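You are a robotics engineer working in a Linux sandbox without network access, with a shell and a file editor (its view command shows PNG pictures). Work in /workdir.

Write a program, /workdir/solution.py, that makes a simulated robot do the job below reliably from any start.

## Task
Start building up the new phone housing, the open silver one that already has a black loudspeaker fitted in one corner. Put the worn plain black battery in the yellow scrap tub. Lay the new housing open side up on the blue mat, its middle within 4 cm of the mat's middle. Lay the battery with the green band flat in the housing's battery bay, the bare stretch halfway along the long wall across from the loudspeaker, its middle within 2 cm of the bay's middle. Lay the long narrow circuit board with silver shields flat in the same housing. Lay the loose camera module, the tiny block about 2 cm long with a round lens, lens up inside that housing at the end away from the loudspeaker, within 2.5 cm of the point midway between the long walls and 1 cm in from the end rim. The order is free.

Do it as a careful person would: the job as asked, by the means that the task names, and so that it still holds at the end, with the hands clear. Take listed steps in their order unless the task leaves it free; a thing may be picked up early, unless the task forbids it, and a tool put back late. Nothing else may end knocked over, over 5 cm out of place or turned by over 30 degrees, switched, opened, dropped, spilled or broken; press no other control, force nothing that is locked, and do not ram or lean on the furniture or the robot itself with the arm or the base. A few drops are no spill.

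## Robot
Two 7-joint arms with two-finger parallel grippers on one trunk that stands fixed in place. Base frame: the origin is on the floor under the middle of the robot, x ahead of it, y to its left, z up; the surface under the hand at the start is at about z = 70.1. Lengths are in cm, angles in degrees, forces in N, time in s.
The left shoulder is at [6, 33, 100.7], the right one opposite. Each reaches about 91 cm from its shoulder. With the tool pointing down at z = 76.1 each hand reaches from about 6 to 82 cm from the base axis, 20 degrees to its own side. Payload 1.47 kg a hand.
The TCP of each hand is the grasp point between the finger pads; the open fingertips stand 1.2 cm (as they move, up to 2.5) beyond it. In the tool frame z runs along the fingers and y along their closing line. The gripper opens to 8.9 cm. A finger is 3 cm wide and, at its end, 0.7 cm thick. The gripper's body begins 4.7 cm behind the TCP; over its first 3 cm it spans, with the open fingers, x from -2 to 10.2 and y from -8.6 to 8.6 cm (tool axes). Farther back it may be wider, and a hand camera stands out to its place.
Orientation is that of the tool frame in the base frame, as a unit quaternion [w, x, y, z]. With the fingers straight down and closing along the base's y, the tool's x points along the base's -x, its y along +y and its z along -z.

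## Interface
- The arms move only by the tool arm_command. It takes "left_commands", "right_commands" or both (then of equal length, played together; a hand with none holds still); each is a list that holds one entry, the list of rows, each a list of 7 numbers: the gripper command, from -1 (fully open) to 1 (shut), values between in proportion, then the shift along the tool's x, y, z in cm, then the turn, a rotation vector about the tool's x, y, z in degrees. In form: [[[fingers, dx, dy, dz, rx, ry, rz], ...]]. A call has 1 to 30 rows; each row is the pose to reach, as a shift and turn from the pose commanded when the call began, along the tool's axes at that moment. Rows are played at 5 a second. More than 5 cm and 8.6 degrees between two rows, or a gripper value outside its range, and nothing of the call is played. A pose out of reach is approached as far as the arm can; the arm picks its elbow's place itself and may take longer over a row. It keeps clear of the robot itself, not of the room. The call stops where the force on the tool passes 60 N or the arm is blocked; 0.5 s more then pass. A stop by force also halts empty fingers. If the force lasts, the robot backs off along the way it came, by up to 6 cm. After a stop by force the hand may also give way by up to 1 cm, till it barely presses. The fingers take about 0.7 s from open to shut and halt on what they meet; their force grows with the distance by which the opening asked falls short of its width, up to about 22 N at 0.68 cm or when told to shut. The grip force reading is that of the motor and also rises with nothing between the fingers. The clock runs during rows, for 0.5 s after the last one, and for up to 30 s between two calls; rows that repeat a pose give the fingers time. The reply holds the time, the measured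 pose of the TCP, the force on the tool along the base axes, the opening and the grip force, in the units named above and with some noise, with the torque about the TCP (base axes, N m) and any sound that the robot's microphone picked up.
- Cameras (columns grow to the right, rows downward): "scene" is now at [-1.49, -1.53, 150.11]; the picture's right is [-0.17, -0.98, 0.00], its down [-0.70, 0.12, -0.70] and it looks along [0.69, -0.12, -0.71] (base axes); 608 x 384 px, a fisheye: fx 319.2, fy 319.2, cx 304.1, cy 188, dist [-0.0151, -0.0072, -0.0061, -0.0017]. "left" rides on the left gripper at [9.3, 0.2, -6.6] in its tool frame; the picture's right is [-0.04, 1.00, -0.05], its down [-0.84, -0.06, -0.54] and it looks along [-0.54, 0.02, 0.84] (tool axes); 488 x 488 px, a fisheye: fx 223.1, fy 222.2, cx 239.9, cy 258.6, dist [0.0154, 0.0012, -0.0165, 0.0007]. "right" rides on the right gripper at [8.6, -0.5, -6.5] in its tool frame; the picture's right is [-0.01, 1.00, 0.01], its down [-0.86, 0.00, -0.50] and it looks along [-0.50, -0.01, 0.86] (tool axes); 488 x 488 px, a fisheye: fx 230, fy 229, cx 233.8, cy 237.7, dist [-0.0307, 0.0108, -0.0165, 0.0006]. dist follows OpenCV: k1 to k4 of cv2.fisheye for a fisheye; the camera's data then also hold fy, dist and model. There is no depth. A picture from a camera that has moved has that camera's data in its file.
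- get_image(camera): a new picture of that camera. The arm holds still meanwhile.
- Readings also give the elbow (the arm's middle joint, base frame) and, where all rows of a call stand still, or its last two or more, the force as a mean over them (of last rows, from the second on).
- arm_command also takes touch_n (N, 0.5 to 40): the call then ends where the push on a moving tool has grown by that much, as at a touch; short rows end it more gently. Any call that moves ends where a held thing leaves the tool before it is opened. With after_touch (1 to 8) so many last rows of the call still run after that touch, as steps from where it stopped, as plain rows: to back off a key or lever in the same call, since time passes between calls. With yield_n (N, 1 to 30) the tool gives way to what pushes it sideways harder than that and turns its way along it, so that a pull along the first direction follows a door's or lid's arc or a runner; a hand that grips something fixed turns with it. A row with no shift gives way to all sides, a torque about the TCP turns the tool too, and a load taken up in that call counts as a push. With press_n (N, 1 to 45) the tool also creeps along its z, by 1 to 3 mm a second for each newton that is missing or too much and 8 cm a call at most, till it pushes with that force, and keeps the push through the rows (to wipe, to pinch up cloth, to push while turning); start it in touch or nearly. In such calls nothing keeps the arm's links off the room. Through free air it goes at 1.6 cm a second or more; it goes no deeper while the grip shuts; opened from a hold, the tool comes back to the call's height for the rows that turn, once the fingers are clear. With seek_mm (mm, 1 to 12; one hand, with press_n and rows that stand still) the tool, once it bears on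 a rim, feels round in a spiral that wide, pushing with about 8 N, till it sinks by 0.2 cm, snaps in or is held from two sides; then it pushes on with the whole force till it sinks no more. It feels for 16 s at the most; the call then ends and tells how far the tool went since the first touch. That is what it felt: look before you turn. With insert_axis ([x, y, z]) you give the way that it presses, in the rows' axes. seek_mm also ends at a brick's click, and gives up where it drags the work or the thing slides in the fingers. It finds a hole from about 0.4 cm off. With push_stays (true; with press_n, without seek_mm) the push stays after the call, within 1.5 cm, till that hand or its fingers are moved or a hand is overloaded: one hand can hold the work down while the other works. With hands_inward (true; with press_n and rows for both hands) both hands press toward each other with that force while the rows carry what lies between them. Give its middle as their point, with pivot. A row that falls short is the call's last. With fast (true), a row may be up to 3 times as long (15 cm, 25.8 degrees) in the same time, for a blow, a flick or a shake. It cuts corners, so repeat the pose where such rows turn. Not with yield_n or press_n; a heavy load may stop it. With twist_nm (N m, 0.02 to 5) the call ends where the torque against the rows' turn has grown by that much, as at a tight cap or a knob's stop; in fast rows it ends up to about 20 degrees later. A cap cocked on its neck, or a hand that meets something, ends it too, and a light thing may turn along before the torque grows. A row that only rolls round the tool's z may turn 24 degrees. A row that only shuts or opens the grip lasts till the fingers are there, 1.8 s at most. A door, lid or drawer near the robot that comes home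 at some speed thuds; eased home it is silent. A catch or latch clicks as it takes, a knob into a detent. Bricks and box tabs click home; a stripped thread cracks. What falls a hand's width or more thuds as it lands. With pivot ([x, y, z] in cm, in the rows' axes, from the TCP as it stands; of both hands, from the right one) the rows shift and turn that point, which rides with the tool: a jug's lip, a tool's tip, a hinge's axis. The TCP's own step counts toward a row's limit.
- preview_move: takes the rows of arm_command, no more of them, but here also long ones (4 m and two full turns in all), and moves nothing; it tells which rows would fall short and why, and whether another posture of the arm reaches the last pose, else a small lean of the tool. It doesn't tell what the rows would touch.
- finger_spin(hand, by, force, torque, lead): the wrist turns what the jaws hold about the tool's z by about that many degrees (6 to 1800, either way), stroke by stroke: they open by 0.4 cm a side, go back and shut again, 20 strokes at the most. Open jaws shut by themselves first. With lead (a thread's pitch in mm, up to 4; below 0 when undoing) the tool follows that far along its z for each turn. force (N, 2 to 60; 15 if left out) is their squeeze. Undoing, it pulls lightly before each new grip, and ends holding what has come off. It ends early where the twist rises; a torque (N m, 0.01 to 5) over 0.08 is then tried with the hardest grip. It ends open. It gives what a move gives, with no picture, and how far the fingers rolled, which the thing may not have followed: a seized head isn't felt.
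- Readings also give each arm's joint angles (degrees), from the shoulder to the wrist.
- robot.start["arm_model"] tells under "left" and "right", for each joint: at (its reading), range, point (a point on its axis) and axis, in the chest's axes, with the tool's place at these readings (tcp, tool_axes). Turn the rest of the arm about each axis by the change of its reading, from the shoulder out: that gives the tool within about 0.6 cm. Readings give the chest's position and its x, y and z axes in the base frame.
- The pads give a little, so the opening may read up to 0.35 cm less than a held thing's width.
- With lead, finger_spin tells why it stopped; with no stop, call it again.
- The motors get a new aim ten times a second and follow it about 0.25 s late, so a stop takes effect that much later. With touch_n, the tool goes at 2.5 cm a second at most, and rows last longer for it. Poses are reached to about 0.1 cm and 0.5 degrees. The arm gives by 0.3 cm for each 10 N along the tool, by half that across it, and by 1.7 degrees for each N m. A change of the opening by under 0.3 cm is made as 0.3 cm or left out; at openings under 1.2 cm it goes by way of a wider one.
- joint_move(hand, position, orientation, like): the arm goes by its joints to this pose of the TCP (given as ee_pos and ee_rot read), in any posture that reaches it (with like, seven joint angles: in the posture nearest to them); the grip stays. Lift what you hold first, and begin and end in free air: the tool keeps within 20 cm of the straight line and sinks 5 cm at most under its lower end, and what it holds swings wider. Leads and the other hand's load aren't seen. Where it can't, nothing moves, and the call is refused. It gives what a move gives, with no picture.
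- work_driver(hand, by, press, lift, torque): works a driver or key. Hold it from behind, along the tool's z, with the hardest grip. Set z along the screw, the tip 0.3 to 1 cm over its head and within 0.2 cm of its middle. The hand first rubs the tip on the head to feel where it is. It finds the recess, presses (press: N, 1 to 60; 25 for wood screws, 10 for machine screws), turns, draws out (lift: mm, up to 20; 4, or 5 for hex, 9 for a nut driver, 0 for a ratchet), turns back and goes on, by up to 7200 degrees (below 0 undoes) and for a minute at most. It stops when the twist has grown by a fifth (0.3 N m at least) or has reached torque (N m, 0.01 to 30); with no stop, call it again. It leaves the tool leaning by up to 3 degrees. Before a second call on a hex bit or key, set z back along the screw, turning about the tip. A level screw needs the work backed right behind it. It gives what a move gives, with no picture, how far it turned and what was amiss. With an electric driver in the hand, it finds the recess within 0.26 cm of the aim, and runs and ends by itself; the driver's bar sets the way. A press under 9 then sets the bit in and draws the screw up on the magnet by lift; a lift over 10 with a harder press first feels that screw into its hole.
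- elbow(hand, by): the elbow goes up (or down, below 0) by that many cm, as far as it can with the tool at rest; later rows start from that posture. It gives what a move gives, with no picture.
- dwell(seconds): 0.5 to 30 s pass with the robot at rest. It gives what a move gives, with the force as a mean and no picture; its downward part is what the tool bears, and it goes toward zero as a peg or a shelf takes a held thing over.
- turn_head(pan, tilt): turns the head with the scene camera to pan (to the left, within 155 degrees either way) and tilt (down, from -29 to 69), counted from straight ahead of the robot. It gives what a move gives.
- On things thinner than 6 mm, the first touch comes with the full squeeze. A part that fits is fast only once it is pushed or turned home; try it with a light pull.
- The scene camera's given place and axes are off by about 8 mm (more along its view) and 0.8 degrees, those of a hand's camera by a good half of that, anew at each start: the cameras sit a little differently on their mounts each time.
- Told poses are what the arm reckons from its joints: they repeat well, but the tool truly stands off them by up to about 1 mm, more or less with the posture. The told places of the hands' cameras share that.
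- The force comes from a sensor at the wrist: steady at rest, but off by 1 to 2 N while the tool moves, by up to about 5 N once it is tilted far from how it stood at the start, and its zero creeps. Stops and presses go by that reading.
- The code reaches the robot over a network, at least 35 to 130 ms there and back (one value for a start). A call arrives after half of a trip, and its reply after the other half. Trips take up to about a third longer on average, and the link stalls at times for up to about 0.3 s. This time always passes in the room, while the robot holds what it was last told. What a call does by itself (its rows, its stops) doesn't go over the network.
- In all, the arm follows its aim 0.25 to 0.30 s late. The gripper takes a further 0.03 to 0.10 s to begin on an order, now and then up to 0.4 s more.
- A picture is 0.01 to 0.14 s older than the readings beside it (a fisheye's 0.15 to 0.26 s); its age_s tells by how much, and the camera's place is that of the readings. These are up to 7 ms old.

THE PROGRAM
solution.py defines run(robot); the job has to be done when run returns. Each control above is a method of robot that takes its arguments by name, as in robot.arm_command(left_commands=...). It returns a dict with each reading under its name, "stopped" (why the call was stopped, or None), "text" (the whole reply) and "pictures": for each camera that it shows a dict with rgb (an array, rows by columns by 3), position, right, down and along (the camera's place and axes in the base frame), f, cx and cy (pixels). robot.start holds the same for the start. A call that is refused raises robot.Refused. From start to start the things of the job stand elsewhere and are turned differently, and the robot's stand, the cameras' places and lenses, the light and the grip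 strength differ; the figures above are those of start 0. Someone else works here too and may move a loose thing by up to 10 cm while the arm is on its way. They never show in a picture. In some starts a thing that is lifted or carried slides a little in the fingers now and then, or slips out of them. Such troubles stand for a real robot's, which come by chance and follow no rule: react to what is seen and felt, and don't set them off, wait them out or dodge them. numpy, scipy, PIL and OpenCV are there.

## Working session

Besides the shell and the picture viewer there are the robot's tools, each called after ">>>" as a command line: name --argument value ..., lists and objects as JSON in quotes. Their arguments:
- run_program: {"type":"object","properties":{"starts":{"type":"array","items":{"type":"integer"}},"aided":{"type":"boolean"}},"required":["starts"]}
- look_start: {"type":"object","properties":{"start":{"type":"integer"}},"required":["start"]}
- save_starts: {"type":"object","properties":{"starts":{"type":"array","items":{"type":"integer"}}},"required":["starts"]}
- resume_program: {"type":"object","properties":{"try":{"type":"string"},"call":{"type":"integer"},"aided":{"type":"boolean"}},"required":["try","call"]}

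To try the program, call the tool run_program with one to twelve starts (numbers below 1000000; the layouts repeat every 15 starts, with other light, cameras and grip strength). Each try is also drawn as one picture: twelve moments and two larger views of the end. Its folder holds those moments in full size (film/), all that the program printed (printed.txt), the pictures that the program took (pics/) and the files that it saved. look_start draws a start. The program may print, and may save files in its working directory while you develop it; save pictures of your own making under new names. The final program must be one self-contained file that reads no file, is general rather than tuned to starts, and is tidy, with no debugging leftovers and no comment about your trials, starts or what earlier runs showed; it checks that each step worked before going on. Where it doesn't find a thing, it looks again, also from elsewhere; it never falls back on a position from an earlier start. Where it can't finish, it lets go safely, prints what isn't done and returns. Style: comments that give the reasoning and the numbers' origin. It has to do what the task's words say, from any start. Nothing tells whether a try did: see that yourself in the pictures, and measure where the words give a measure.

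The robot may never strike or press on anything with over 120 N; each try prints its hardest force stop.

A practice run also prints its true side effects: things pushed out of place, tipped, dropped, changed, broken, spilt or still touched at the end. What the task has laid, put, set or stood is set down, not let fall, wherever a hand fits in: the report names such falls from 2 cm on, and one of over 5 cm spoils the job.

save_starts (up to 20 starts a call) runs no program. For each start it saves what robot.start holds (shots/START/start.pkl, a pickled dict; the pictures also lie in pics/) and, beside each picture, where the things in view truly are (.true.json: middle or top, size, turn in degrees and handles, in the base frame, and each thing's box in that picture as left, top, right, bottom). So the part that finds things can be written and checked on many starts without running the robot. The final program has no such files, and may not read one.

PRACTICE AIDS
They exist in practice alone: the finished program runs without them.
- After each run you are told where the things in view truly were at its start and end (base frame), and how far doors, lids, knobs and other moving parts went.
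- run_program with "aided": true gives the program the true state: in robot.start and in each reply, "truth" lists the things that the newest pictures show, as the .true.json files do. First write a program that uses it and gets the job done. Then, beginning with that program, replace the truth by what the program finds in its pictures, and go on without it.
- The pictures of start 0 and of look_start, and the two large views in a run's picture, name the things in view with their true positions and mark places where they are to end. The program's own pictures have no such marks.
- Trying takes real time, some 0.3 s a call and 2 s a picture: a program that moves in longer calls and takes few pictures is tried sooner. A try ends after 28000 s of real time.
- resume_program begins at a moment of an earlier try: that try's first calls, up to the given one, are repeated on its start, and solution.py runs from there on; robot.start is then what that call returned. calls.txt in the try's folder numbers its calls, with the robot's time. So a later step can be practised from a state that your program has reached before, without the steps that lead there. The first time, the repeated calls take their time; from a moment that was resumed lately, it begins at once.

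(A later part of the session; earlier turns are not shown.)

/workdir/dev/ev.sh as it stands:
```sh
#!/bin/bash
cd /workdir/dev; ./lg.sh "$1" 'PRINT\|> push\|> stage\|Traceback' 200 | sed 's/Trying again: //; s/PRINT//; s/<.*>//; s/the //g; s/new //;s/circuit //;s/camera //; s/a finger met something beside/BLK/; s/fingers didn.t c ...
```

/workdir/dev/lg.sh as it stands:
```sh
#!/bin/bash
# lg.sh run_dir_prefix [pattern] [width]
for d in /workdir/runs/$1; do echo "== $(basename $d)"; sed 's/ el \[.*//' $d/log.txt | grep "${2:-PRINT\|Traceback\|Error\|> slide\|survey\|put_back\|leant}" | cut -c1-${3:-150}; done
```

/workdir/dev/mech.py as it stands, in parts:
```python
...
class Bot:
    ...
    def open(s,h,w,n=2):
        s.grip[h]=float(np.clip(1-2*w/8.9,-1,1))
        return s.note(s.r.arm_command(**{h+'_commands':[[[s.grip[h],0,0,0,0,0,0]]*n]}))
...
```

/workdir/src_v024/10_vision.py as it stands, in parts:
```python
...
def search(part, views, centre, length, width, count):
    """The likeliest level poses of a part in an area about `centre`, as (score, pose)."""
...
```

>>> run_program --starts '[162,165,166,167]' --aided true

```text
start 162: the program ran to its end; ended at 1894 s after 1364 calls; force stops 0; side effects: none; picture: runs/025_start162/film.png
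truly, at the start (base frame, cm): worn phone battery middle [54.1, -9.3, 71.6], turned 104.0 degrees; scrap tub top [58.8, -33.9, 71.6], turned 80.0 degrees; new phone housing middle [48.1, 19.6, 74.6], turned -88.0 degrees; blue silicone mat middle [52.3, 3.2, 71.5], turned -97.0 degrees; new phone battery middle [66.0, -26.4, 71.4], turned -94.0 degrees; new housing battery bay top [47.5, 20.9, 74.4], turned -88.0 degrees; logic board middle [82.3, 2.5, 71.3], turned 97.0 degrees; new housing bracket seat top [54.9, 20.3, 74.4], turned -88.0 degrees; cracked loudspeaker middle [42.9, 17.1, 74.5], turned -88.0 degrees; new charging board middle [41.1, 20.4, 74.6], turned -88.0 degrees; tool case lid middle [49.2, 18.9, 74.1], turned to -0.0 degrees (shut 0.0, open 178.0); faceted silver screwdriver middle [50.0, 17.7, 72.3], turned -83.0 degrees; clear tool case middle [49.2, 19.0, 72.5], turned -89.0 degrees; small red and white brush middle [52.7, 15.1, 72.1], turned 91.0 degrees; brass screwdriver with a black ring middle [41.8, 8.1, 72.0], turned -27.0 degrees; bamboo probe stick middle [52.6, 15.9, 71.9], turned 92.0 degrees
truly, at the end (base frame, cm): worn phone battery middle [58.8, -34.1, 71.8], turned 81.0 degrees; scrap tub top [58.7, -34.0, 71.7], turned 80.0 degrees; new phone housing middle [49.6, 2.8, 71.8], turned -172.0 degrees; blue silicone mat middle [52.4, 3.2, 71.5], turned -97.0 degrees; new phone battery middle [50.6, 3.9, 71.7], turned 8.0 degrees; new housing battery bay top [50.8, 3.6, 71.6], turned -172.0 degrees; logic board middle [48.5, 0.5, 71.8], turned -173.0 degrees; camera module middle [50.7, -2.1, 71.9], turned 91.0 degrees; new housing bracket seat top [50.9, -3.9, 71.6], turned -172.0 degrees; tweezer leg middle [40.1,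 -16.9, 72.0], turned to -0.0 degrees (shut 0.0, open 3.0); ribbed driver swivel cap middle [45.7, 19.5, 72.3], turned to 0.0 degrees (shut 0.0, open 360.0); curved tweezers middle [41.0, -17.0, 71.7], turned -31.0 degrees; tool case lid middle [49.4, 18.7, 74.1], turned to -0.0 degrees (shut 0.0, open 178.0); teal driver swivel cap middle [45.2, 18.2, 72.3], turned to -0.0 degrees (shut 0.0, open 360.0); faceted driver swivel cap middle [44.0, 16.8, 72.2], turned to -0.0 degrees (shut 0.0, open 360.0); pale green cable tie middle [49.2, 30.7, 68.5], turned 131.0 degrees
truly, parts that move: tool case lid turns from 0 (shut) to 178 (open) degrees: -0 at the start, -0 to -0 on the way, -0 at the end; tweezer leg turns from 0 (shut) to 3 (open) degrees: -0 at the start, -0 to -0 on the way, -0 at the end; black ringed driver swivel cap turns from 0 (shut) to 360 (open) degrees: -0 at the start, -15.2 to -0 on the way, -15 at the end; blue ringed driver swivel cap turns from 0 (shut) to 360 (open) degrees: 0 at the start, 0 to 0 on the way, 0 at the end; clear drawer slides from -42 (shut) to 130 (open) mm: 0 at the start, 0 to 0 on the way, 0 at the end; faceted driver swivel cap turns from 0 (shut) to 360 (open) degrees: -0 at the start, -0 to -0 on the way, -0 at the end; teal driver swivel cap turns from 0 (shut) to 360 (open) degrees: -0 at the start, -0 to -0 on the way, -0 at the end; ribbed driver swivel cap turns from 0 (shut) to 360 (open) degrees: 0 at the start, 0 to 0 on the way, 0 at the end
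Done: all five parts were seen in their places.

start 165: the program ran to its end; ended at 3090 s after 2425 calls; force stops 0; side effects: scrap tub was pushed out of place; picture: runs/025_start165/film.png
truly, at the start (base frame, cm): worn phone battery middle [57.0, 2.6, 70.5], turned 107.0 degrees; scrap tub top [87.9, -29.3, 70.5], turned -76.0 degrees; new phone housing middle [46.5, 32.6, 73.5], turned -80.0 degrees; blue silicone mat middle [53.7, 14.6, 70.3], turned -87.0 degrees; new phone battery middle [83.0, -17.5, 70.2], turned -79.0 degrees; new housing battery bay top [45.6, 33.7, 73.3], turned -80.0 degrees; logic board middle [79.4, 20.0, 70.2], turned 125.0 degrees; new housing bracket seat top [53.1, 34.2, 73.3], turned -80.0 degrees; cracked loudspeaker middle [41.7, 29.3, 73.4], turned -80.0 degrees; new charging board middle [39.4, 32.3, 73.5], turned -80.0 degrees; tool case lid middle [47.7, 32.0, 73.0], turned to -0.0 degrees (shut 0.0, open 178.0); faceted driver swivel cap middle [42.6, 29.3, 71.1], turned to 0.0 degrees (shut 0.0, open 360.0); faceted silver screwdriver middle [48.7, 31.0, 71.1], turned -75.0 degrees; clear tool case middle [47.7, 32.1, 71.4], turned -81.0 degrees; small red and white brush middle [51.7, 28.8, 70.9], turned 99.0 degrees; bamboo probe stick middle [51.5, 29.5, 70.8], turned 101.0 degrees
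truly, at the end (base frame, cm): worn phone battery middle [63.5, -13.3, 70.7], turned -170.0 degrees; scrap tub top [63.6, -13.5, 70.5], turned -169.0 degrees; new phone housing middle [51.5, 14.5, 70.7], turned -162.0 degrees; blue silicone mat middle [53.2, 16.3, 70.3], turned -85.0 degrees; new phone battery middle [56.6, 20.3, 70.5], turned 16.0 degrees; new housing battery bay top [52.6, 15.5, 70.4], turned -162.0 degrees; logic board middle [50.2, 12.0, 70.7], turned -162.0 degrees; camera module middle [52.7, 9.6, 70.7], turned 95.0 degrees; new housing bracket seat top [54.0, 8.2, 70.4], turned -162.0 degrees; tool case lid middle [46.8, 33.2, 73.0], turned to -0.0 degrees (shut 0.0, open 178.0); ribbed driver swivel cap middle [43.0, 33.3, 71.2], turned to -0.1 degrees (shut 0.0, open 360.0); teal driver swivel cap middle [42.8, 31.8, 71.1], turned to -0.2 degrees (shut 0.0, open 360.0); faceted driver swivel cap middle [41.8, 30.2, 71.1], turned to -0.2 degrees (shut 0.0, open 360.0); clear tool case middle [46.8, 33.3, 71.4], turned -78.0 degrees; ribbed silver screwdriver middle [48.8, 35.7, 71.2], turned -68.0 degrees; faceted silver screwdriver middle [47.8, 32.2, 71.1], turned -72.0 degrees
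truly, parts that move: tool case lid turns from 0 (shut) to 178 (open) degrees: -0 at the start, -0 to -0 on the way, -0 at the end; faceted driver swivel cap turns from 0 (shut) to 360 (open) degrees: 0 at the start, -0.2 to 0 on the way, -0.2 at the end; tweezer leg turns from 0 (shut) to 3 (open) degrees: -0 at the start, -0 to -0 on the way, -0 at the end; black ringed driver swivel cap turns from 0 (shut) to 360 (open) degrees: -0 at the start, -0 to 15.2 on the way, 15.1 at the end; blue ringed driver swivel cap turns from 0 (shut) to 360 (open) degrees: 0 at the start, -91.7 to 0 on the way, -91.7 at the end; clear drawer slides from -42 (shut) to 130 (open) mm: 0 at the start, 0 to 0 on the way, 0 at the end; extractor rotor turns from 0 (shut) to 360 (open) degrees: -0 at the start, -0 to -0 on the way, -0 at the end; extractor power key slides from 0 (shut) to 2 (open) mm: -0 at the start, -0 to -0 on the way, -0 at the end
Not done: laying the new battery in its bay (the new battery wouldn't come to lie right)

start 166: the program ran to its end; ended at 620 s after 455 calls; force stops 0; side effects: none; picture: runs/025_start166/film.png
truly, at the start (base frame, cm): worn phone battery middle [49.4, 0.2, 70.3], turned 81.0 degrees; scrap tub top [68.3, -29.3, 70.2], turned -40.0 degrees; new phone housing middle [39.5, 28.5, 73.3], turned -78.0 degrees; blue silicone mat middle [46.5, 12.0, 70.1], turned -91.0 degrees; new phone battery middle [70.4, -15.8, 70.0], turned -96.0 degrees; new housing battery bay top [38.6, 29.6, 73.0], turned -78.0 degrees; logic board middle [72.3, 8.5, 70.0], turned -174.0 degrees; camera module middle [58.8, 20.1, 70.4], turned -85.0 degrees; new housing bracket seat top [46.0, 30.3, 73.1], turned -78.0 degrees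; brass screwdriver with a blue ring middle [44.3, -6.4, 70.8], turned -77.0 degrees; tool case lid middle [40.7, 28.0, 72.8], turned to -0.0 degrees (shut 0.0, open 178.0); blue ringed driver swivel cap middle [38.3, -7.7, 70.8], turned to 0.0 degrees (shut 0.0, open 360.0); cracked loudspeaker middle [34.8, 25.1, 73.2], turned -78.0 degrees; tweezer leg middle [36.5, -9.3, 70.7], turned to -0.0 degrees (shut 0.0, open 3.0); small red and white brush middle [44.9, 24.9, 70.7], turned 101.0 degrees; bamboo probe stick middle [44.6, 25.6, 70.6], turned 103.0 degrees
truly, at the end (base frame, cm): worn phone battery middle [68.3, -29.1, 70.4], turned 141.0 degrees; scrap tub top [68.3, -29.3, 70.2], turned -40.0 degrees; new phone housing middle [44.8, 11.5, 70.4], turned -167.0 degrees; blue silicone mat middle [46.5, 12.0, 70.1], turned -91.0 degrees; new phone battery middle [45.6, 12.7, 70.4], turned 14.0 degrees; new housing battery bay top [45.9, 12.4, 70.2], turned -167.0 degrees; logic board middle [43.8, 9.1, 70.5], turned -167.0 degrees; camera module middle [45.8, 6.6, 70.5], turned -77.0 degrees; new housing bracket seat top [46.7, 5.0, 70.2], turned -167.0 degrees; tool case lid middle [40.8, 27.9, 72.8], turned to -0.0 degrees (shut 0.0, open 178.0); ribbed driver swivel cap middle [37.0, 28.0, 70.9], turned to 0.0 degrees (shut 0.0, open 360.0); teal driver swivel cap middle [36.8, 26.7, 70.9], turned to -0.0 degrees (shut 0.0, open 360.0); ribbed silver screwdriver middle [42.8, 30.4, 71.0], turned -68.0 degrees; faceted driver swivel cap middle [35.8, 25.0, 70.9], turned to 0.0 degrees (shut 0.0, open 360.0); teal screwdriver middle [42.6, 28.9, 70.9], turned -69.0 degrees; clear tool case middle [40.7, 28.0, 71.2], turned -79.0 degrees
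truly, parts that move: tool case lid turns from 0 (shut) to 178 (open) degrees: -0 at the start, -0 to -0 on the way, -0 at the end; blue ringed driver swivel cap turns from 0 (shut) to 360 (open) degrees: 0 at the start, 0 to 0 on the way, 0 at the end; tweezer leg turns from 0 (shut) to 3 (open) degrees: -0 at the start, -0 to -0 on the way, -0 at the end; teal driver swivel cap turns from 0 (shut) to 360 (open) degrees: -0 at the start, -0 to -0 on the way, -0 at the end; faceted driver swivel cap turns from 0 (shut) to 360 (open) degrees: 0 at the start, 0 to 0 on the way, 0 at the end; black ringed driver swivel cap turns from 0 (shut) to 360 (open) degrees: -0 at the start, -0 to -0 on the way, -0 at the end; clear drawer slides from -42 (shut) to 130 (open) mm: 0 at the start, 0 to 0 on the way, 0 at the end; extractor rotor turns from 0 (shut) to 360 (open) degrees: -0 at the start, -0 to -0 on the way, -0 at the end
Done: all five parts were seen in their places.

start 167: the program ran to its end; ended at 2155 s after 1685 calls; force stops 0; side effects: new phone housing was let fall 3 cm into its place; picture: runs/025_start167/film.png
truly, at the start (base frame, cm): worn phone battery middle [50.1, -0.7, 71.0], turned -90.0 degrees; scrap tub top [65.7, -21.4, 71.0], turned 113.0 degrees; new phone housing middle [43.1, 28.5, 74.1], turned -77.0 degrees; blue silicone mat middle [47.6, 11.4, 70.9], turned -94.0 degrees; new phone battery middle [72.3, 5.2, 70.8], turned -99.0 degrees; new housing battery bay top [42.2, 29.6, 73.8], turned -77.0 degrees; logic board middle [70.8, 13.0, 70.7], turned -113.0 degrees; camera module middle [60.1, 18.9, 71.1], turned -75.0 degrees; new housing bracket seat top [49.6, 30.4, 73.9], turned -77.0 degrees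; brass screwdriver with a blue ring middle [44.6, -6.9, 71.6], turned -80.0 degrees; blue ringed driver swivel cap middle [38.4, -8.0, 71.6], turned to 0.0 degrees (shut 0.0, open 360.0); tweezer leg middle [36.6, -9.4, 71.4], turned to -0.0 degrees (shut 0.0, open 3.0); tool case lid middle [44.3, 28.0, 73.5], turned to -0.0 degrees (shut 0.0, open 178.0); cable bracket middle [58.5, -2.2, 71.0], turned -81.0 degrees; blue phone middle [59.7, 50.9, 71.0], turned 6.0 degrees; clear tool case middle [44.3, 28.1, 72.0], turned -78.0 degrees
truly, at the end (base frame, cm): worn phone battery middle [65.8, -21.4, 71.2], turned -67.0 degrees; scrap tub top [65.7, -21.4, 71.0], turned 114.0 degrees; new phone housing middle [44.9, 11.5, 71.2], turned -168.0 degrees; blue silicone mat middle [47.6, 11.4, 70.9], turned -94.0 degrees; new phone battery middle [45.7, 12.7, 71.1], turned -168.0 degrees; new housing battery bay top [46.0, 12.4, 71.0], turned -168.0 degrees; logic board middle [43.8, 9.2, 71.2], turned -169.0 degrees; camera module middle [46.8, 7.0, 71.2], turned -76.0 degrees; new housing bracket seat top [46.7, 4.9, 71.0], turned -168.0 degrees; tool case lid middle [44.4, 27.9, 73.5], turned to -0.0 degrees (shut 0.0, open 178.0); ribbed driver swivel cap middle [40.7, 28.0, 71.7], turned to 0.0 degrees (shut 0.0, open 360.0); teal driver swivel cap middle [40.4, 26.6, 71.7], turned to -0.0 degrees (shut 0.0, open 360.0); faceted driver swivel cap middle [39.5, 25.0, 71.6], turned to 0.0 degrees (shut 0.0, open 360.0); ribbed silver screwdriver middle [46.4, 30.4, 71.8], turned -68.0 degrees; clear tool case middle [44.4, 28.0, 72.0], turned -78.0 degrees; teal screwdriver middle [46.2, 29.0, 71.7], turned -68.0 degrees
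truly, parts that move: blue ringed driver swivel cap turns from 0 (shut) to 360 (open) degrees: 0 at the start, 0 to 0 on the way, 0 at the end; tweezer leg turns from 0 (shut) to 3 (open) degrees: -0 at the start, -0 to -0 on the way, -0 at the end; tool case lid turns from 0 (shut) to 178 (open) degrees: -0 at the start, -0 to -0 on the way, -0 at the end; faceted driver swivel cap turns from 0 (shut) to 360 (open) degrees: 0 at the start, 0 to 0 on the way, 0 at the end; teal driver swivel cap turns from 0 (shut) to 360 (open) degrees: -0 at the start, -0 to -0 on the way, -0 at the end; black ringed driver swivel cap turns from 0 (shut) to 360 (open) degrees: -0 at the start, -45.1 to -0 on the way, -44.9 at the end; clear drawer slides from -42 (shut) to 130 (open) mm: 0 at the start, 0 to 0 on the way, 0 at the end; ribbed driver swivel cap turns from 0 (shut) to 360 (open) degrees: 0 at the start, 0 to 0 on the way, 0 at the end
Done: all five parts were seen in their places.
```

```bash
cd /workdir/dev; ./ev.sh '025*' 1700
```

```text
025_start162: 231 DROP board -0.04;233 board SLIP;282 board SLIP;312 sl hou -90.00 1.40;482 DROP bat -0.01;484 bat SLIP;514 sl hou -90.00 1.40;596 sl hou -90.00 1.40;679 sl hou -90.00 1.40;762 sl hou -90.00 1.40;845 sl hou -90.00 1.40;928 sl hou -90.00 1.40;1011 sl hou -90.00 1.40;1094 sl hou -90.00 1.40;1177 sl hou -90.00 1.40;1224 hou SLIP;1253 sl module 90 0.68;1271 sl module 90 0.44;1364 DONE;
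025_start165: 100 something is in way of worn bat;286 MISS board;334 DROP board 0.46;336 board SLIP;364 sl hou -90.00 1.40;471 DROP bat 0.05;473 bat SLIP;502 sl hou -90.00 1.40;545 sl bat -90 2.00;583 sl bat 0 2.00;621 sl hou -90.00 1.40;701 sl hou -90.00 1.40;781 sl hou -90.00 1.40;861 sl hou -90.00 1.40;941 sl hou -90.00 1.40;1021 sl hou -90.00 1.40;1101 sl hou -90.00 1.40;1236 sl hou -90.00 1.40;1316 sl hou -90.00 1.40;1396 sl hou -90.00 1.40;1476 sl hou -90.00 1.40;1556 sl hou -90.00 1.40;1637 sl hou -90.00 1.40;1717 sl hou -90.00 1.40;1797 sl hou -90.00 1.40;1877 sl hou -90.00 1.40;1915 stopped in row 1 (left hand): held thing left tool; commanded pose is now measured one;1981 sl hou -90.00 1.40;2061 sl hou -90.00 1.40;2141 sl hou -90.00 1.40;2221 sl hou -90.00 1.40;2301 sl hou -90.00 1.40;2374 sl module 0 0.92;2390 sl module 90 0.40;2425 Not done: laying bat in its bay (new battery wouldn't come to lie right);
025_start166: 236 DROP board -0.08;238 board SLIP;266 sl hou -90.00 1.40;371 bat SLIP;455 DONE;
025_start167: 98 worn bat SLIP;275 DROP board 0.33;277 board SLIP;305 sl hou -90.00 1.40;409 DROP bat 0.10;411 bat SLIP;439 sl hou -90.00 1.40;519 sl hou -90.00 1.40;599 sl hou -90.00 1.40;679 sl hou -90.00 1.40;759 sl hou -90.00 1.40;839 sl hou -90.00 1.40;919 sl hou -90.00 1.40;999 sl hou -90.00 1.40;1079 sl hou -90.00 1.40;1160 sl hou -90.00 1.40;1240 sl module 180 0.54;1256 sl module -90 0.40;1288 sl hou -90.00 1.40;1368 sl hou -90.00 1.40;1448 sl hou -90.00 1.40;1528 sl hou -90.00 1.40;1573 hou SLIP;1620 bat SLIP;1685 DONE;
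```

```bash
cd /workdir && awk '$1>=60 && $1<=150' runs/025_start165/log.txt | grep -v ' fit \|= feel\|elbow\|out of reach' | sed 's/el \[.*//; s/ *\. arm_c//; s/M \[.*//; s/(.*s)//' | awk '{$2="";print}' | cut -c1-140 | head -90
```

```text
61  r [ 76.33 -30.65 78.46] o 8.89 F [-0.6 0.4 0.1]
63  = find_tubs [v14 v15 v16] <87.67 -30.24 70.10 y14.0 t0.0> 40 -> [[<87.82 -29.18 70.10 y-166.0 t0.0> 13.07 8.13]]
64  r [ 32.02 -38.05 103.03] o 8.89 F [-0.1 -0.5 -0.3]
66  l [52.78 5.28 78.85] o 8.89 F [ 0.5 -0.1 0. ]
69  l [53.32 12.99 78.87] o 8.86 F [ 0. -0.2 -0.1]
72  l [46.66 9. 78.87] o 8.86 F [ 0.4 0. -0.3]
74  = locate worn battery -> <56.93 2.65 70.27 y-163.1 t0.0> ERR [ 0.05 -0.07 -0.08] yaw -0.1 truetilt 0
74  = lies_right worn battery <56.93 2.65 70.27 y-163.1 t0.0> -> False
74  > pick worn battery <56.93 2.65 70.27 y-163.1 t0.0> right G(0,0,0,4.2) <0.04 -0.00 2.81 y180.0 t30.0>
75  l [ 32.12 38.17 102.91] o 8.86 F [-0.4 -0.3 0.2]
76  r [56.9 2.63 79.33] o 5.28 F [-0.3 0. 0.1]
77  r [57.03 2.65 75.07] o 5.28 F [-0.3 -0.3 0.1]
80  r [57.02 2.68 72.97] o 5.28 F [-0.6 0.3 0.6]
81  r [57. 2.7 72.97] o 5.28 F [-0.7 0.6 0.6]
82  r [56.88 2.61 73.1 ] o 5.28 F [-0.4 -0.1 -0.1]
83  r [56.89 2.59 73.09] o 4.48 F [-0.3 -0.1 0.1]
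84  r [56.9 2.59 73.08] o 4.48 F [-0.4 0.1 0.6]
85  r [56.9 2.6 73.07] o 4.51 F [-1. -0.5 3.5]
86  r [56.87 2.6 73.07] o 4.51 F [1. 0.1 2.3]
87  r [56.81 2.74 73.09] o 4.20 F [-0.2 0.7 2.9]
88  r [56.8 2.73 73.09] o 4.20 F [0. 0.4 3.9]
89  r [56.8 2.73 73.09] o 4.20 F [0.1 0.4 4. ]
91  > carry <87.82 -29.18 70.25 y-166.0 t0.0> 75.50
92  r [56.82 2.61 78.18] o 4.20 F [ 0. 0.4 -0.5]
93  r [ 87.64 -29.27 78.34] o 4.20 F [-0.3 0.6 -0.7]
95  inhand v22 0.66 change <-0.85 -0.00 0.28 y-0.0 t36.8> ERR [-0.88 -0.15 0.28] yaw 0.8 truetilt 0 | nominal ERR [-0.03 -0.14 -0.01] yaw 0.
95  = tub_is_there v22 -> True
95  > carry <87.82 -29.18 70.25 y-166.0 t0.0> 75.50
96  r [ 87.63 -29.26 78.01] o 4.20 F [-0.4 0.2 -0.5]
97  r [ 85.58 -29.79 77.01] o 4.20 F [-0.3 0.1 -0.3]
97  > lower <87.82 -29.18 71.25 y-166.0 t0.0> 0.80 0
98  r [ 85.65 -29.72 75.25] o 4.20 F [-0.7 0. -0.5]
99  r [ 85.71 -29.73 74.8 ] o 4.20 F [-0.1 0.1 0.3]
100  r [ 85.65 -29.77 74.81] o 4.20 F [-0.1 0.5 0.3]
100  PRINT Trying again: something is in the way of the worn battery
100  > put_back
100  > carry <56.93 2.65 70.27 y-163.1 t0.0> 75.51
101  r [ 85.66 -29.75 76.98] o 4.20 F [-0.5 0.4 0. ]
102  r [57.58 -1.05 77.06] o 3.43 F [-0.4 0.8 0.2]
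102  ! stopped in row 21 (right hand): the held thing left the tool; the commanded pose is now the measured one
103  r [57.6 -1.04 79.08] o 3.43 F [0. 0.4 0.1]
104  r [ 83.58 -29.15 78.48] o 8.89 F [ 0.2 0.2 -0.1]
107  r [ 79.75 -22.57 78.41] o 8.89 F [-0.1 0.4 0. ]
110  r [ 76.68 -29.26 78.47] o 8.89 F [-0.2 -0.1 -0.3]
112  = find_tubs [v23 v24 v25] <87.82 -29.18 70.10 y-166.0 t0.0> 40 -> []
113  r [ 31.96 -38.21 103.08] o 8.89 F [ 0.1 0.4 -0.2]
114  . turn_ r [ 31.97 -38.2 103.07] o 8.89 F [ 0.1 0.5 -0.1]
116  = find_tubs [v?] <65.00 0.00 70.10 y0.0 t0.0> 130 -> [[<62.93 -14.52 70.10 y100.3 t0.0> 13.33 11.05]]
118  r [ 58.26 -16.03 78.89] o 8.89 F [-0.2 0.1 0.3]
121  r [ 52.72 -10.49 78.82] o 8.89 F [0. 0.8 0.6]
124  r [ 51.55 -18.11 78.87] o 8.89 F [-0.4 0.3 0. ]
126  = find_tubs [v27 v28 v29] <62.93 -14.52 70.10 y100.3 t0.0> 40 -> [[<63.56 -13.52 70.10 y100.3 t0.0> 12.93 8.27]]
127  r [55.51 -3.02 78.96] o 8.89 F [ 0.1 0. -0.1]
130  r [48.85 1.28 79.01] o 8.89 F [ 0. 0.2 -0.2]
133  r [49.47 -6.63 78.9 ] o 8.89 F [ 0.1 0.3 -0.4]
135  = locate worn battery -> <58.78 2.40 70.54 y165.8 t0.0> ERR [ 0.12 0.03 -0.11] yaw -0.2 truetilt 6
135  = lies_right worn battery <58.78 2.40 70.54 y165.8 t0.0> -> False
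135  > pick worn battery <58.78 2.40 70.54 y165.8 t0.0> right G(0,0,0,4.2) <0.00 0.00 2.38 y180.0 t0.0>
136  r [58.71 2.48 79.1 ] o 5.28 F [-0.4 -0.2 -0.4]
137  r [58.79 2.29 74.79] o 5.28 F [0. 0.3 0. ]
140  r [58.85 2.38 72.68] o 5.32 F [0.3 0.1 0.7]
141  r [58.85 2.4 72.64] o 5.32 F [1.2 0. 2.3]
142  r [58.6 2.44 72.61] o 5.28 F [-0.9 0.5 1.4]
143  r [58.61 2.42 72.63] o 4.58 F [ 0.2 -0.1 0.2]
144  r [58.71 2.45 72.63] o 4.58 F [0. 0.2 0.1]
145  r [58.73 2.48 72.62] o 4.65 F [-1.6 0.3 4. ]
146  r [58.68 2.41 72.63] o 4.55 F [1.1 1. 1.7]
147  r [58.69 2.37 72.68] o 4.20 F [-0.3 -0.3 3.5]
148  r [58.69 2.37 72.68] o 4.20 F [-0.7 -0.1 4.3]
149  r [58.69 2.38 72.68] o 4.20 F [-0.8 -0.3 4.1]
```

```bash
cd /workdir && grep -E 'locate  (new housing|new batt)|> push|> pick|> lower|PRINT|lies_right new batt' runs/025_start167/log.txt | awk '$1>=409 && $1<=620' | sed 's/(.*s)//; s/ERR.*//; s/= locate//; s/ t0.0//g' | cut -c1-120 | uniq -f2
```

```text
409 534.4 PRINT test drop new battery 0.10
411 536.8 PRINT Trying again: the new battery slipped out of the fingers
421 545.6   new housing -> <45.73 10.86 70.87 y-78.8>  
430 556.2   new battery -> <51.43 13.62 70.87 y-79.2>  
439 563.4   new housing -> <45.73 10.82 70.87 y-78.7>  
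439 563.4 = lies_right new battery False local <-1.63 6.15 0.00 y-0.5> true <-1.66 6.13 -0.00 y-1.0> 0
439 563.4 > push  new housing <45.73 10.82 70.87 y-78.7> -90.00 1.40
463 605.9   new housing -> <44.21 10.45 70.85 y-79.0>  
466 608.8 > pick  new housing <44.21 10.45 70.85 y-79.0> left G(-0.5,0,0,7.8) <-0.50 0.00 1.61 y0.0>
488 637.3 > lower  <45.41 11.44 70.87 y-78.9> 0.80
501 651.8   new housing -> <45.40 11.40 70.86 y-78.8>  
510 658.8   new battery -> <51.55 13.56 70.82 y-79.0 t4.9>  
519 666.1   new housing -> <45.41 11.39 70.87 y-78.8>  
519 666.1 = lies_right new battery False local <-0.93 6.44 -0.05 y-0.2 t4.9> true <-1.01 6.31 -0.00 y-1.0> 0
519 666.1 > push  new housing <45.41 11.39 70.87 y-78.8> -90.00 1.40
543 705.8   new housing -> <42.10 10.57 70.84 y-79.9>  
546 711.2 > pick  new housing <42.10 10.57 70.84 y-79.9> left G(-0.5,0,0,7.8) <-0.50 0.00 1.61 y0.0>
568 741.0 > lower  <45.41 11.44 70.87 y-78.9> 0.80
581 755.6   new housing -> <45.35 11.47 70.85 y-79.1>  
590 763.7   new battery -> <51.54 13.56 70.83 y-79.1 t5.6>  
599 771.8   new housing -> <45.36 11.46 70.85 y-79.0>  
599 771.8 = lies_right new battery False local <-0.88 6.46 -0.02 y-0.1 t5.6> true <-0.88 6.49 -0.00 y-1.0> 0
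599 771.8 > push  new housing <45.36 11.46 70.87 y-79.0> -90.00 1.40
```

```bash
cd /workdir/dev && cat > ih.py <<'EOF'
import re,glob,sys,numpy as np
R=[]
for f in sorted(glob.glob('/workdir/runs/0[12]*/log.txt')):
    if f.split('/')[3]<'013': continue
    for l in open(f):
        m=re.search(r'inhand v(\d+) (\S+) change <(\S+) (\S+) (\S+) y\S+ t(\S+)> ERR \[(.*?)\] yaw (\S+) truetilt (\S+) \| nominal ERR \[(.*?)\]',l)
        if '> pick' in l: part=l.split('> pick')[1].split('<')[0].strip()
        if m: R.append((f.split('/')[3],int(m[1]),part,float(m[2]),float(m[3]),float(m[6]),np.array(m[7].split(),float),m[9],np.array(m[10].split(),float)))
print(len(R))
for p in sorted({r[2] for r in R}):
    s=np.array([r[3] for r in R if r[2]==p]); print(p,len(s),np.percentile(s,[0,10,50,100]))
for r in R:
    if abs(r[4])>0.25 or r[5]>5 or abs(r[8][0])>0.25 or (r[7]!='None' and float(r[7])>3): print(r[0],r[1],r[2][:7],'sc',r[3],'fit du',r[4],'t',r[5],'err',r[6][0],'| true t',r[7],'du',-r[8][0])
EOF
python3 ih.py
```

```text
283
circuit board 59 [0.55 0.67 0.82 0.98]
new battery 60 [0.7  0.79 0.88 0.98]
new housing 105 [0.64  0.844 0.94  0.99 ]
worn battery 59 [0.35  0.658 0.84  0.95 ]
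014_start12 96 circuit sc 0.59 fit du 0.03 t 0.2 err -0.01 | true t 5 du 0.04
014_start5 22 worn ba sc 0.84 fit du -0.23 t 0.8 err 11.81 | true t 0 du -12.04
015_start0 20 worn ba sc 0.46 fit du 1.58 t 3.1 err 1.63 | true t 0 du -0.05
015_start12 28 worn ba sc 0.75 fit du 0.25 t 6.0 err 0.25 | true t 9 du -0.0
015_start3 62 circuit sc 0.67 fit du -0.1 t 4.1 err -0.18 | true t 4 du 0.08
016_start7 22 worn ba sc 0.79 fit du 0.05 t 1.0 err 0.03 | true t 6 du 0.02
016_start7 96 new bat sc 0.89 fit du 0.01 t 0.4 err 0.2 | true t 7 du -0.19
016_start7 101 new bat sc 0.97 fit du -0.03 t 0.3 err 0.16 | true t 7 du -0.19
016_start9 60 new hou sc 0.68 fit du 0.13 t 5.6 err 0.03 | true t 0 du 0.1
017_start100 62 circuit sc 0.61 fit du -0.01 t 0.2 err 0.15 | true t 4 du -0.16
017_start101 35 worn ba sc 0.51 fit du -0.0 t 8.5 err 0.03 | true t 3 du -0.03
017_start105 22 worn ba sc 0.35 fit du -0.71 t 15.4 err -0.71 | true t 0 du -0.01
017_start106 35 new hou sc 0.88 fit du -0.35 t 0.1 err 0.05 | true t 2 du -0.4
017_start112 22 worn ba sc 0.72 fit du 0.01 t 0.1 err 0.05 | true t 6 du -0.04
017_start112 60 new hou sc 0.98 fit du -0.52 t 1.7 err -0.04 | true t 2 du -0.48
017_start112 111 new bat sc 0.84 fit du 0.07 t 0.4 err 0.1 | true t 10 du -0.04
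017_start114 33 worn ba sc 0.81 fit du -0.03 t 1.7 err -0.16 | true t 11 du 0.13
017_start114 78 circuit sc 0.78 fit du -0.02 t 0.0 err -0.1 | true t 10 du 0.08
018_start105 22 worn ba sc 0.39 fit du -1.15 t 27.4 err -1.18 | true t 1 du 0.03
018_start122 180 new hou sc 0.94 fit du -0.4 t 0.6 err -0.52 | true t 2 du 0.12
018_start125 22 worn ba sc 0.89 fit du -0.21 t 0.8 err 11.58 | true t 0 du -11.79
018_start126 35 new hou sc 0.69 fit du 0.09 t 5.2 err 0.17 | true t 0 du -0.08
018_start133 39 new hou sc 0.97 fit du -0.38 t 0.4 err -0.15 | true t 2 du -0.23
019_start142 25 worn ba sc 0.73 fit du -0.11 t 0.0 err 0.09 | true t 6 du 0.02
019_start146 22 worn ba sc 0.65 fit du 0.29 t 0.6 err -0.03 | true t 0 du -0.26
020_start145 32 worn ba sc 0.8 fit du -0.26 t 1.1 err -0.09 | true t 0 du -0.17
020_start145 121 circuit sc 0.95 fit du 0.01 t 0.3 err 0.13 | true t 8 du -0.12
020_start145 136 new bat sc 0.92 fit du -0.03 t 0.2 err -0.26 | true t 13 du 0.22
020_start151 152 new bat sc 0.85 fit du -0.02 t 0.2 err 0.25 | true t 0 du -0.27
020_start152 32 worn ba sc 0.87 fit du -0.11 t 6.8 err -0.13 | true t 3 du 0.01
020_start152 301 circuit sc 0.93 fit du 0.01 t 0.1 err 0.11 | true t 5 du -0.1
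020_start153 72 new bat sc 0.92 fit du -0.03 t 0.2 err -0.17 | true t 14 du 0.13
020_start153 78 new bat sc 0.86 fit du -0.13 t 0.2 err -0.33 | true t 17 du 0.2
020_start155 25 worn ba sc 0.92 fit du -0.19 t 1.0 err 11.72 | true t 0 du -11.9
020_start156 60 circuit sc 0.92 fit du 0.0 t 0.2 err -0.11 | true t 6 du 0.11
020_start156 69 new bat sc 0.76 fit du 0.05 t 0.9 err 0.46 | true t 0 du -0.4
021_start155 25 worn ba sc 0.9 fit du -0.14 t 1.4 err 11.93 | true t 0 du -12.07
021_start157 25 worn ba sc 0.77 fit du -0.19 t 0.2 err 0.04 | true t 6 du 0.16
021_start157 78 new bat sc 0.91 fit du 0.09 t 0.1 err 0.24 | true t 10 du -0.15
021_start158 65 circuit sc 0.85 fit du 0.02 t 0.2 err 0.25 | true t 4 du -0.23
021_start158 140 new bat sc 0.93 fit du -0.07 t 0.3 err -0.22 | true t 16 du 0.15
021_start160 25 worn ba sc 0.83 fit du -0.28 t 0.5 err -0.2 | true t 0 du -0.08
021_start160 60 circuit sc 0.77 fit du 0.04 t 0.1 err 0.33 | true t 5 du -0.29
021_start160 78 new bat sc 0.88 fit du 0.06 t 0.6 err -0.05 | true t 12 du 0.11
024_start152 63 new bat sc 0.83 fit du 0.02 t 3.5 err -0.01 | true t 4 du 0.03
024_start165 32 worn ba sc 0.52 fit du -1.92 t 24.8 err 2.01 | true t 0 du -0.09
025_start165 22 worn ba sc 0.66 fit du -0.85 t 36.8 err -0.88 | true t 0 du 0.03
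025_start165 35 worn ba sc 0.69 fit du 0.2 t 1.8 err 0.14 | true t 7 du 0.07
025_start166 71 circuit sc 0.96 fit du 0.06 t 0.1 err 0.06 | true t 4 du -0.0
025_start167 82 circuit sc 0.92 fit du 0.07 t 0.3 err 0.15 | true t 4 du -0.08
025_start167 342 new bat sc 0.92 fit du 0.04 t 0.2 err 0.0 | true t 11 du 0.04
```

```bash
cd /workdir && awk '$1>=1908 && $1<=1917' runs/025_start165/log.txt | grep -v ' fit \|= feel\|elbow\|out of reach' | sed 's/el \[.*//; s/ *\. arm_c//; s/M \[.*//; s/(.*s)//' | awk '{$2="";print}' | cut -c1-140; cd dev; python3 tr.py 025_start165 260 470 | cut -c1-200;  python3 tr.py 025_start165 500 625 | cut -c1-200 | grep -v ' T <'; python3 tr.py 025_start162 231 480 | cut -c1-200 | grep -v 'module T'
```

```text
1909  l [48.09 14. 71.58] o 8.89 F [ 0.7 -1.3 0.5]
1910  l [48.08 14. 71.58] o 8.89 F [ 0.3 -1.2 0.6]
1911  l [48.08 13.98 71.88] o 8.89 F [ 0.6 -1.4 0.1]
1912  l [48.08 13.98 71.88] o 8.19 F [ 0.5 -1.3 0. ]
1913  l [48.12 13.98 71.85] o 8.19 F [ 0.6 -1.4 0.9]
1914  l [48.04 13.97 71.58] o 8.89 F [-0.9 -0.8 3.5]
1915  l [48.14 14.01 71.85] o 8.19 F [ 0.9 -2.3 1. ]
1915  ! stopped in row 1 (left hand): the held thing left the tool; the commanded pose is now the measured one
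1915  PRINT Trying again: stopped in row 1 (left hand): the held thing left the tool; the commanded pose is now the measured one
1916  l [48.11 14. 78.25] o 8.15 F [ 0.5 -1.4 0.1]
1917  l [43.71 15.5 78.91] o 8.89 F [ 0.4 -1.6 -0.5]

263 module T <4.92 -0.05 0.28 y-91.4> <4.90 -0.04 0.05 y-90.0> 0 
272 board F <2.30 26.38 -0.14 y-72.6> <2.09 26.34 -0.30 y-72.0> 0 boar G(0.3) [' t10.0>'] f-0.04 f0.31 f0.84 o2.52  fingers didn't close on|
314 module T <4.92 -0.05 0.26 y-90.6> <4.90 -0.04 0.05 y-90.0> 0 
314 board F <2.24 26.37 -0.12 y-72.5> <2.09 26.34 -0.30 y-72.0> 0 boar G(-3) [' t20.0>'] f0.05 f0.07 f0.60 o1.78  test drop board 0.46|o1.01  board slipped out of fi|
364 module T <4.91 -0.01 0.37 y-90.1> <4.90 -0.04 0.05 y-90.0> 0 
364 board F <2.95 6.03 0.26 y2.4> <2.86 5.92 0.10 y3.0> 4 push hous  -90.00 1.40 f0.58 f-0.09 f0.51 f0.05 f0.48 f-0.06 f0.55 f-0.02 f0.49 f-0.03 f0.48 f-0.05 
406 module T <4.92 0.00 0.24 y-90.1> <4.90 -0.04 0.05 y-90.0> 0 
406 board F <2.88 7.66 0.29 y2.7 t4.8> <2.85 7.60 0.10 y3.0> 4 boar G(0.3) [' t0.8>'] f0.03 f-0.11 f0.43 f0.03 f0.03 
440 module T <4.92 0.02 0.25 y-90.9> <4.90 -0.04 0.05 y-90.0> 0 
440 board T <2.18 -1.50 0.29 y0.0> <2.16 -1.50 0.20 y0.0> 5 ! right hand out of reach, approached as 
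451 battery F <36.71 20.82 -0.26 y56.2> <36.87 20.73 -0.30 y56.0> 0 batt G(0) [' t25.0>'] f0.04 f0.09 f0.64 

502 battery F <-2.74 6.42 0.04 y178.6> <-2.69 6.26 -0.00 y178.0> 0 push hous  -90.00 1.40 f0.88 f0.03 f0.53 f0.09 f0.52 f0.03 f0.50 f0.23 f0.73 f0.14 f0.55 f0.05 
545 battery F <-2.73 6.46 0.19 y178.7> <-2.66 6.35 -0.00 y178.0> 0 push batt  -90 2.00 f0.06 f0.07 f0.03 f0.02 f0.42 f-0.03 f0.51 f0.01 
583 battery F <-2.73 6.45 0.05 y178.7> <-2.66 6.35 -0.00 y178.0> 0 push batt  0 2.00 f0.63 f-0.03 f0.55 f-0.03 f0.49 f-0.07 f0.50 f-0.04 
621 battery F <-4.92 6.45 0.19 y179.4> <-4.84 6.40 -0.00 y179.0> 0 push hous  -90.00 1.40 f0.58 f0.04 
o1.80  test drop board -0.04|o1.00  board slipped out of fi|! right hand out of reach, approached as 
263 board F <3.16 6.54 0.07 y-10.8> <3.24 6.51 -0.00 y-11.0> 0 boar G(-3)  ! left hand out of reach, approached as  f0.14 f-0.01 f0.55 ! stopped in row 4 (left hand): the held o0.72  board slipped out
312 board F <3.15 6.50 0.24 y-4.1 t5.5> <3.24 6.51 0.10 y-4.0> 4 push hous  -90.00 1.40 ! left hand out of reach, approached as  f0.55 f0.01 f0.50 f-0.05 f0.52 f-0.04 f0.49 f-0.07 f0.46 f-0.14 f0.50 f
358 module F <2.04 -0.66 0.21 y-86.9> <2.12 -0.70 0.15 y-87.0> 0 modu G(-0.46)  f0.00 f0.02 f0.55 f0.21 ! left hand out of reach, approached as  
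414 board F <2.84 8.03 0.24 y-4.1 t5.6> <2.94 7.97 0.10 y-4.0> 4 boar G(0.3) [' t1.6>'] ! left hand out of reach, approached as  f-0.12 f-0.15 f0.40 f0.00 f0.06 
451 board T <2.26 -1.62 0.19 y-0.0> <2.29 -1.64 0.20 y-0.0> 4 
461 battery F <31.02 11.30 -0.34 y78.5> <31.05 11.09 -0.20 y78.0> 0 batt G(0)  f-0.02 f0.26 f0.75 
```

```bash
cd /workdir && f() { awk -v a=$2 -v b=$3 '$1>=a && $1<=b' runs/$1/log.txt | grep -v ' fit \|= feel\|elbow\|out of reach\|lies_r\|locate  c' | sed 's/el \[.*//; s/ *\. arm_c//; s/M \[.*//; s/(.*s)//; s/ERR.*//' | awk '{$2="";print}' | cut -c1-70 | paste - -; }; f 025_start165 502 528; grep -E 'locate  new housing' runs/025_start165/log.txt | awk '$1>=500 && $1<=700' | cut -c1-70 | uniq -f2 | head -8; echo; f 025_start162 312 330
```

```text
502  = locate new housing -> <51.88 13.79 70.14 y-73.2 t0.0>	502  = locate new housing -> <51.88 13.79 70.14 y-73.2 t0.0>
502  = locate new housing -> <51.88 13.79 70.14 y-73.2 t0.0>	502  > push new housing <51.88 13.79 70.35 y-73.2 t0.0> -90.00 1.40
503  l [50.77 13.54 79.19] o 0.00 F [-0.1 -0.8 0. ]	504  l [50.9 13.49 73.19] o 0.00 F [ 0. -0.8 1.2]
505  l [50.9 13.49 73.18] o 0.00 F [-0.2 -0.6 1.4]	506  l [50.39 13.28 73.21] o 0.00 F [ 0.4 -0.7 1.8]
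507  l [50.35 13.3 73.21] o 0.00 F [-0.4 -0.6 1.3]	508  l [49.87 13.14 73.22] o 0.00 F [-0.3 -0.5 1.5]
509  l [49.86 13.15 73.22] o 0.00 F [ 0.1 -0.5 0.6]	510  l [49.22 13.02 73.23] o 0.00 F [ 0.3 -0.7 -0.2]
511  l [49.25 12.99 73.22] o 0.00 F [ 0.1 -0.7 0.4]	512  l [48.78 12.85 73.43] o 0.00 F [-1.5 -0.8 3.6]
513  l [48.85 12.84 73.44] o 0.00 F [-0.4 -0.7 1.6]	514  l [48.89 12.89 73.4 ] o 0.00 F [-0.2 -0.7 1.8]
515  l [48.18 12.67 73.45] o 0.00 F [1. 0.1 2.4]	516  l [48.1 12.65 73.45] o 0.00 F [-0.3 -0.3 1.7]
517  l [47.51 12.5 73.45] o 0.00 F [ 0.4 -0.2 0.2]	518  l [47.53 12.51 79.22] o 0.00 F [-0.1 -0.4 -0.1]
519  l [46.05 15.34 79.07] o 8.89 F [ 0.2 -0.6 0. ]	522  l [45.63 23.11 79.04] o 8.89 F [-0.2 -1.1 -0.1]
525  l [39.58 18.2 79.07] o 8.89 F [ 0.1 -0.8 0. ]	527  = locate new housing -> <51.81 13.76 70.20 y-72.9 t0.0>
528  l [52.47 19.57 78.76] o 8.89 F [ 0. -0.3 -0.2]	
502 690.0 = locate  new housing -> <51.88 13.79 70.14 y-73.2 t0.0> (2.
527 734.8 = locate  new housing -> <51.81 13.76 70.20 y-72.9 t0.0> (2.
545 751.5 = locate  new housing -> <51.84 13.76 70.16 y-73.0 t0.0> (2.
565 788.6 = locate  new housing -> <51.82 13.76 70.16 y-72.9 t0.0> (2.
583 806.4 = locate  new housing -> <51.85 13.76 70.16 y-72.9 t0.0> (2.
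603 842.7 = locate  new housing -> <51.83 13.76 70.16 y-72.8 t0.0> (2.
621 859.0 = locate  new housing -> <51.85 13.76 70.16 y-72.8 t0.0> (0.
645 895.6 = locate  new housing -> <48.54 12.75 70.20 y-73.1 t0.0> (2.

312  = locate new housing -> <52.19 3.22 71.44 y-82.2 t0.0>	312  > push new housing <52.19 3.22 71.51 y-82.2 t0.0> -90.00 1.40
313  r [ 31.92 -38.03 102.89] o 8.88 F [ 0.1 0. -0.4]	315  l [51.17 3.19 80.42] o 0.00 F [ 0.4 -0.2 0. ]
316  l [51.3 3.09 74.02] o 0.00 F [ 0.1 -0.1 0.6]	317  l [51.29 3.08 74.01] o 0.00 F [ 0. -0.2 0.8]
318  l [50.6 3.13 74.03] o 0.00 F [ 0.4 -0.1 0.2]	319  l [50.65 3.02 74.02] o 0.00 F [ 0.4 -0.4 0.4]
320  l [49.95 3.03 74.05] o 0.00 F [ 0.4 -0.3 -0.2]	321  l [49.97 2.99 74.04] o 0.00 F [ 0.5 -0.4 0.7]
322  l [49.38 2.83 74.04] o 0.00 F [ 0.2 -0.1 -0.1]	323  l [49.42 2.83 74.03] o 0.00 F [ 0.4 -0.3 0.3]
324  l [48.76 2.73 74.01] o 0.00 F [ 0.3 -0.3 -0.1]	325  l [48.88 2.72 74. ] o 0.00 F [ 0.3 -0.4 0.2]
326  l [48.09 2.72 74.05] o 0.00 F [ 0.6 -0.3 0.3]	327  l [48.2 2.69 74.01] o 0.00 F [ 0.3 -0.3 0.5]
328  l [47.66 2.63 74.02] o 0.00 F [ 0.3 -0.3 -0.2]	329  l [47.57 2.6 80.41] o 0.00 F [ 0.4 -0.4 0. ]
330  l [46.64 5.71 80.23] o 8.88 F [-0.1 -0.5 -0.7]	
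```

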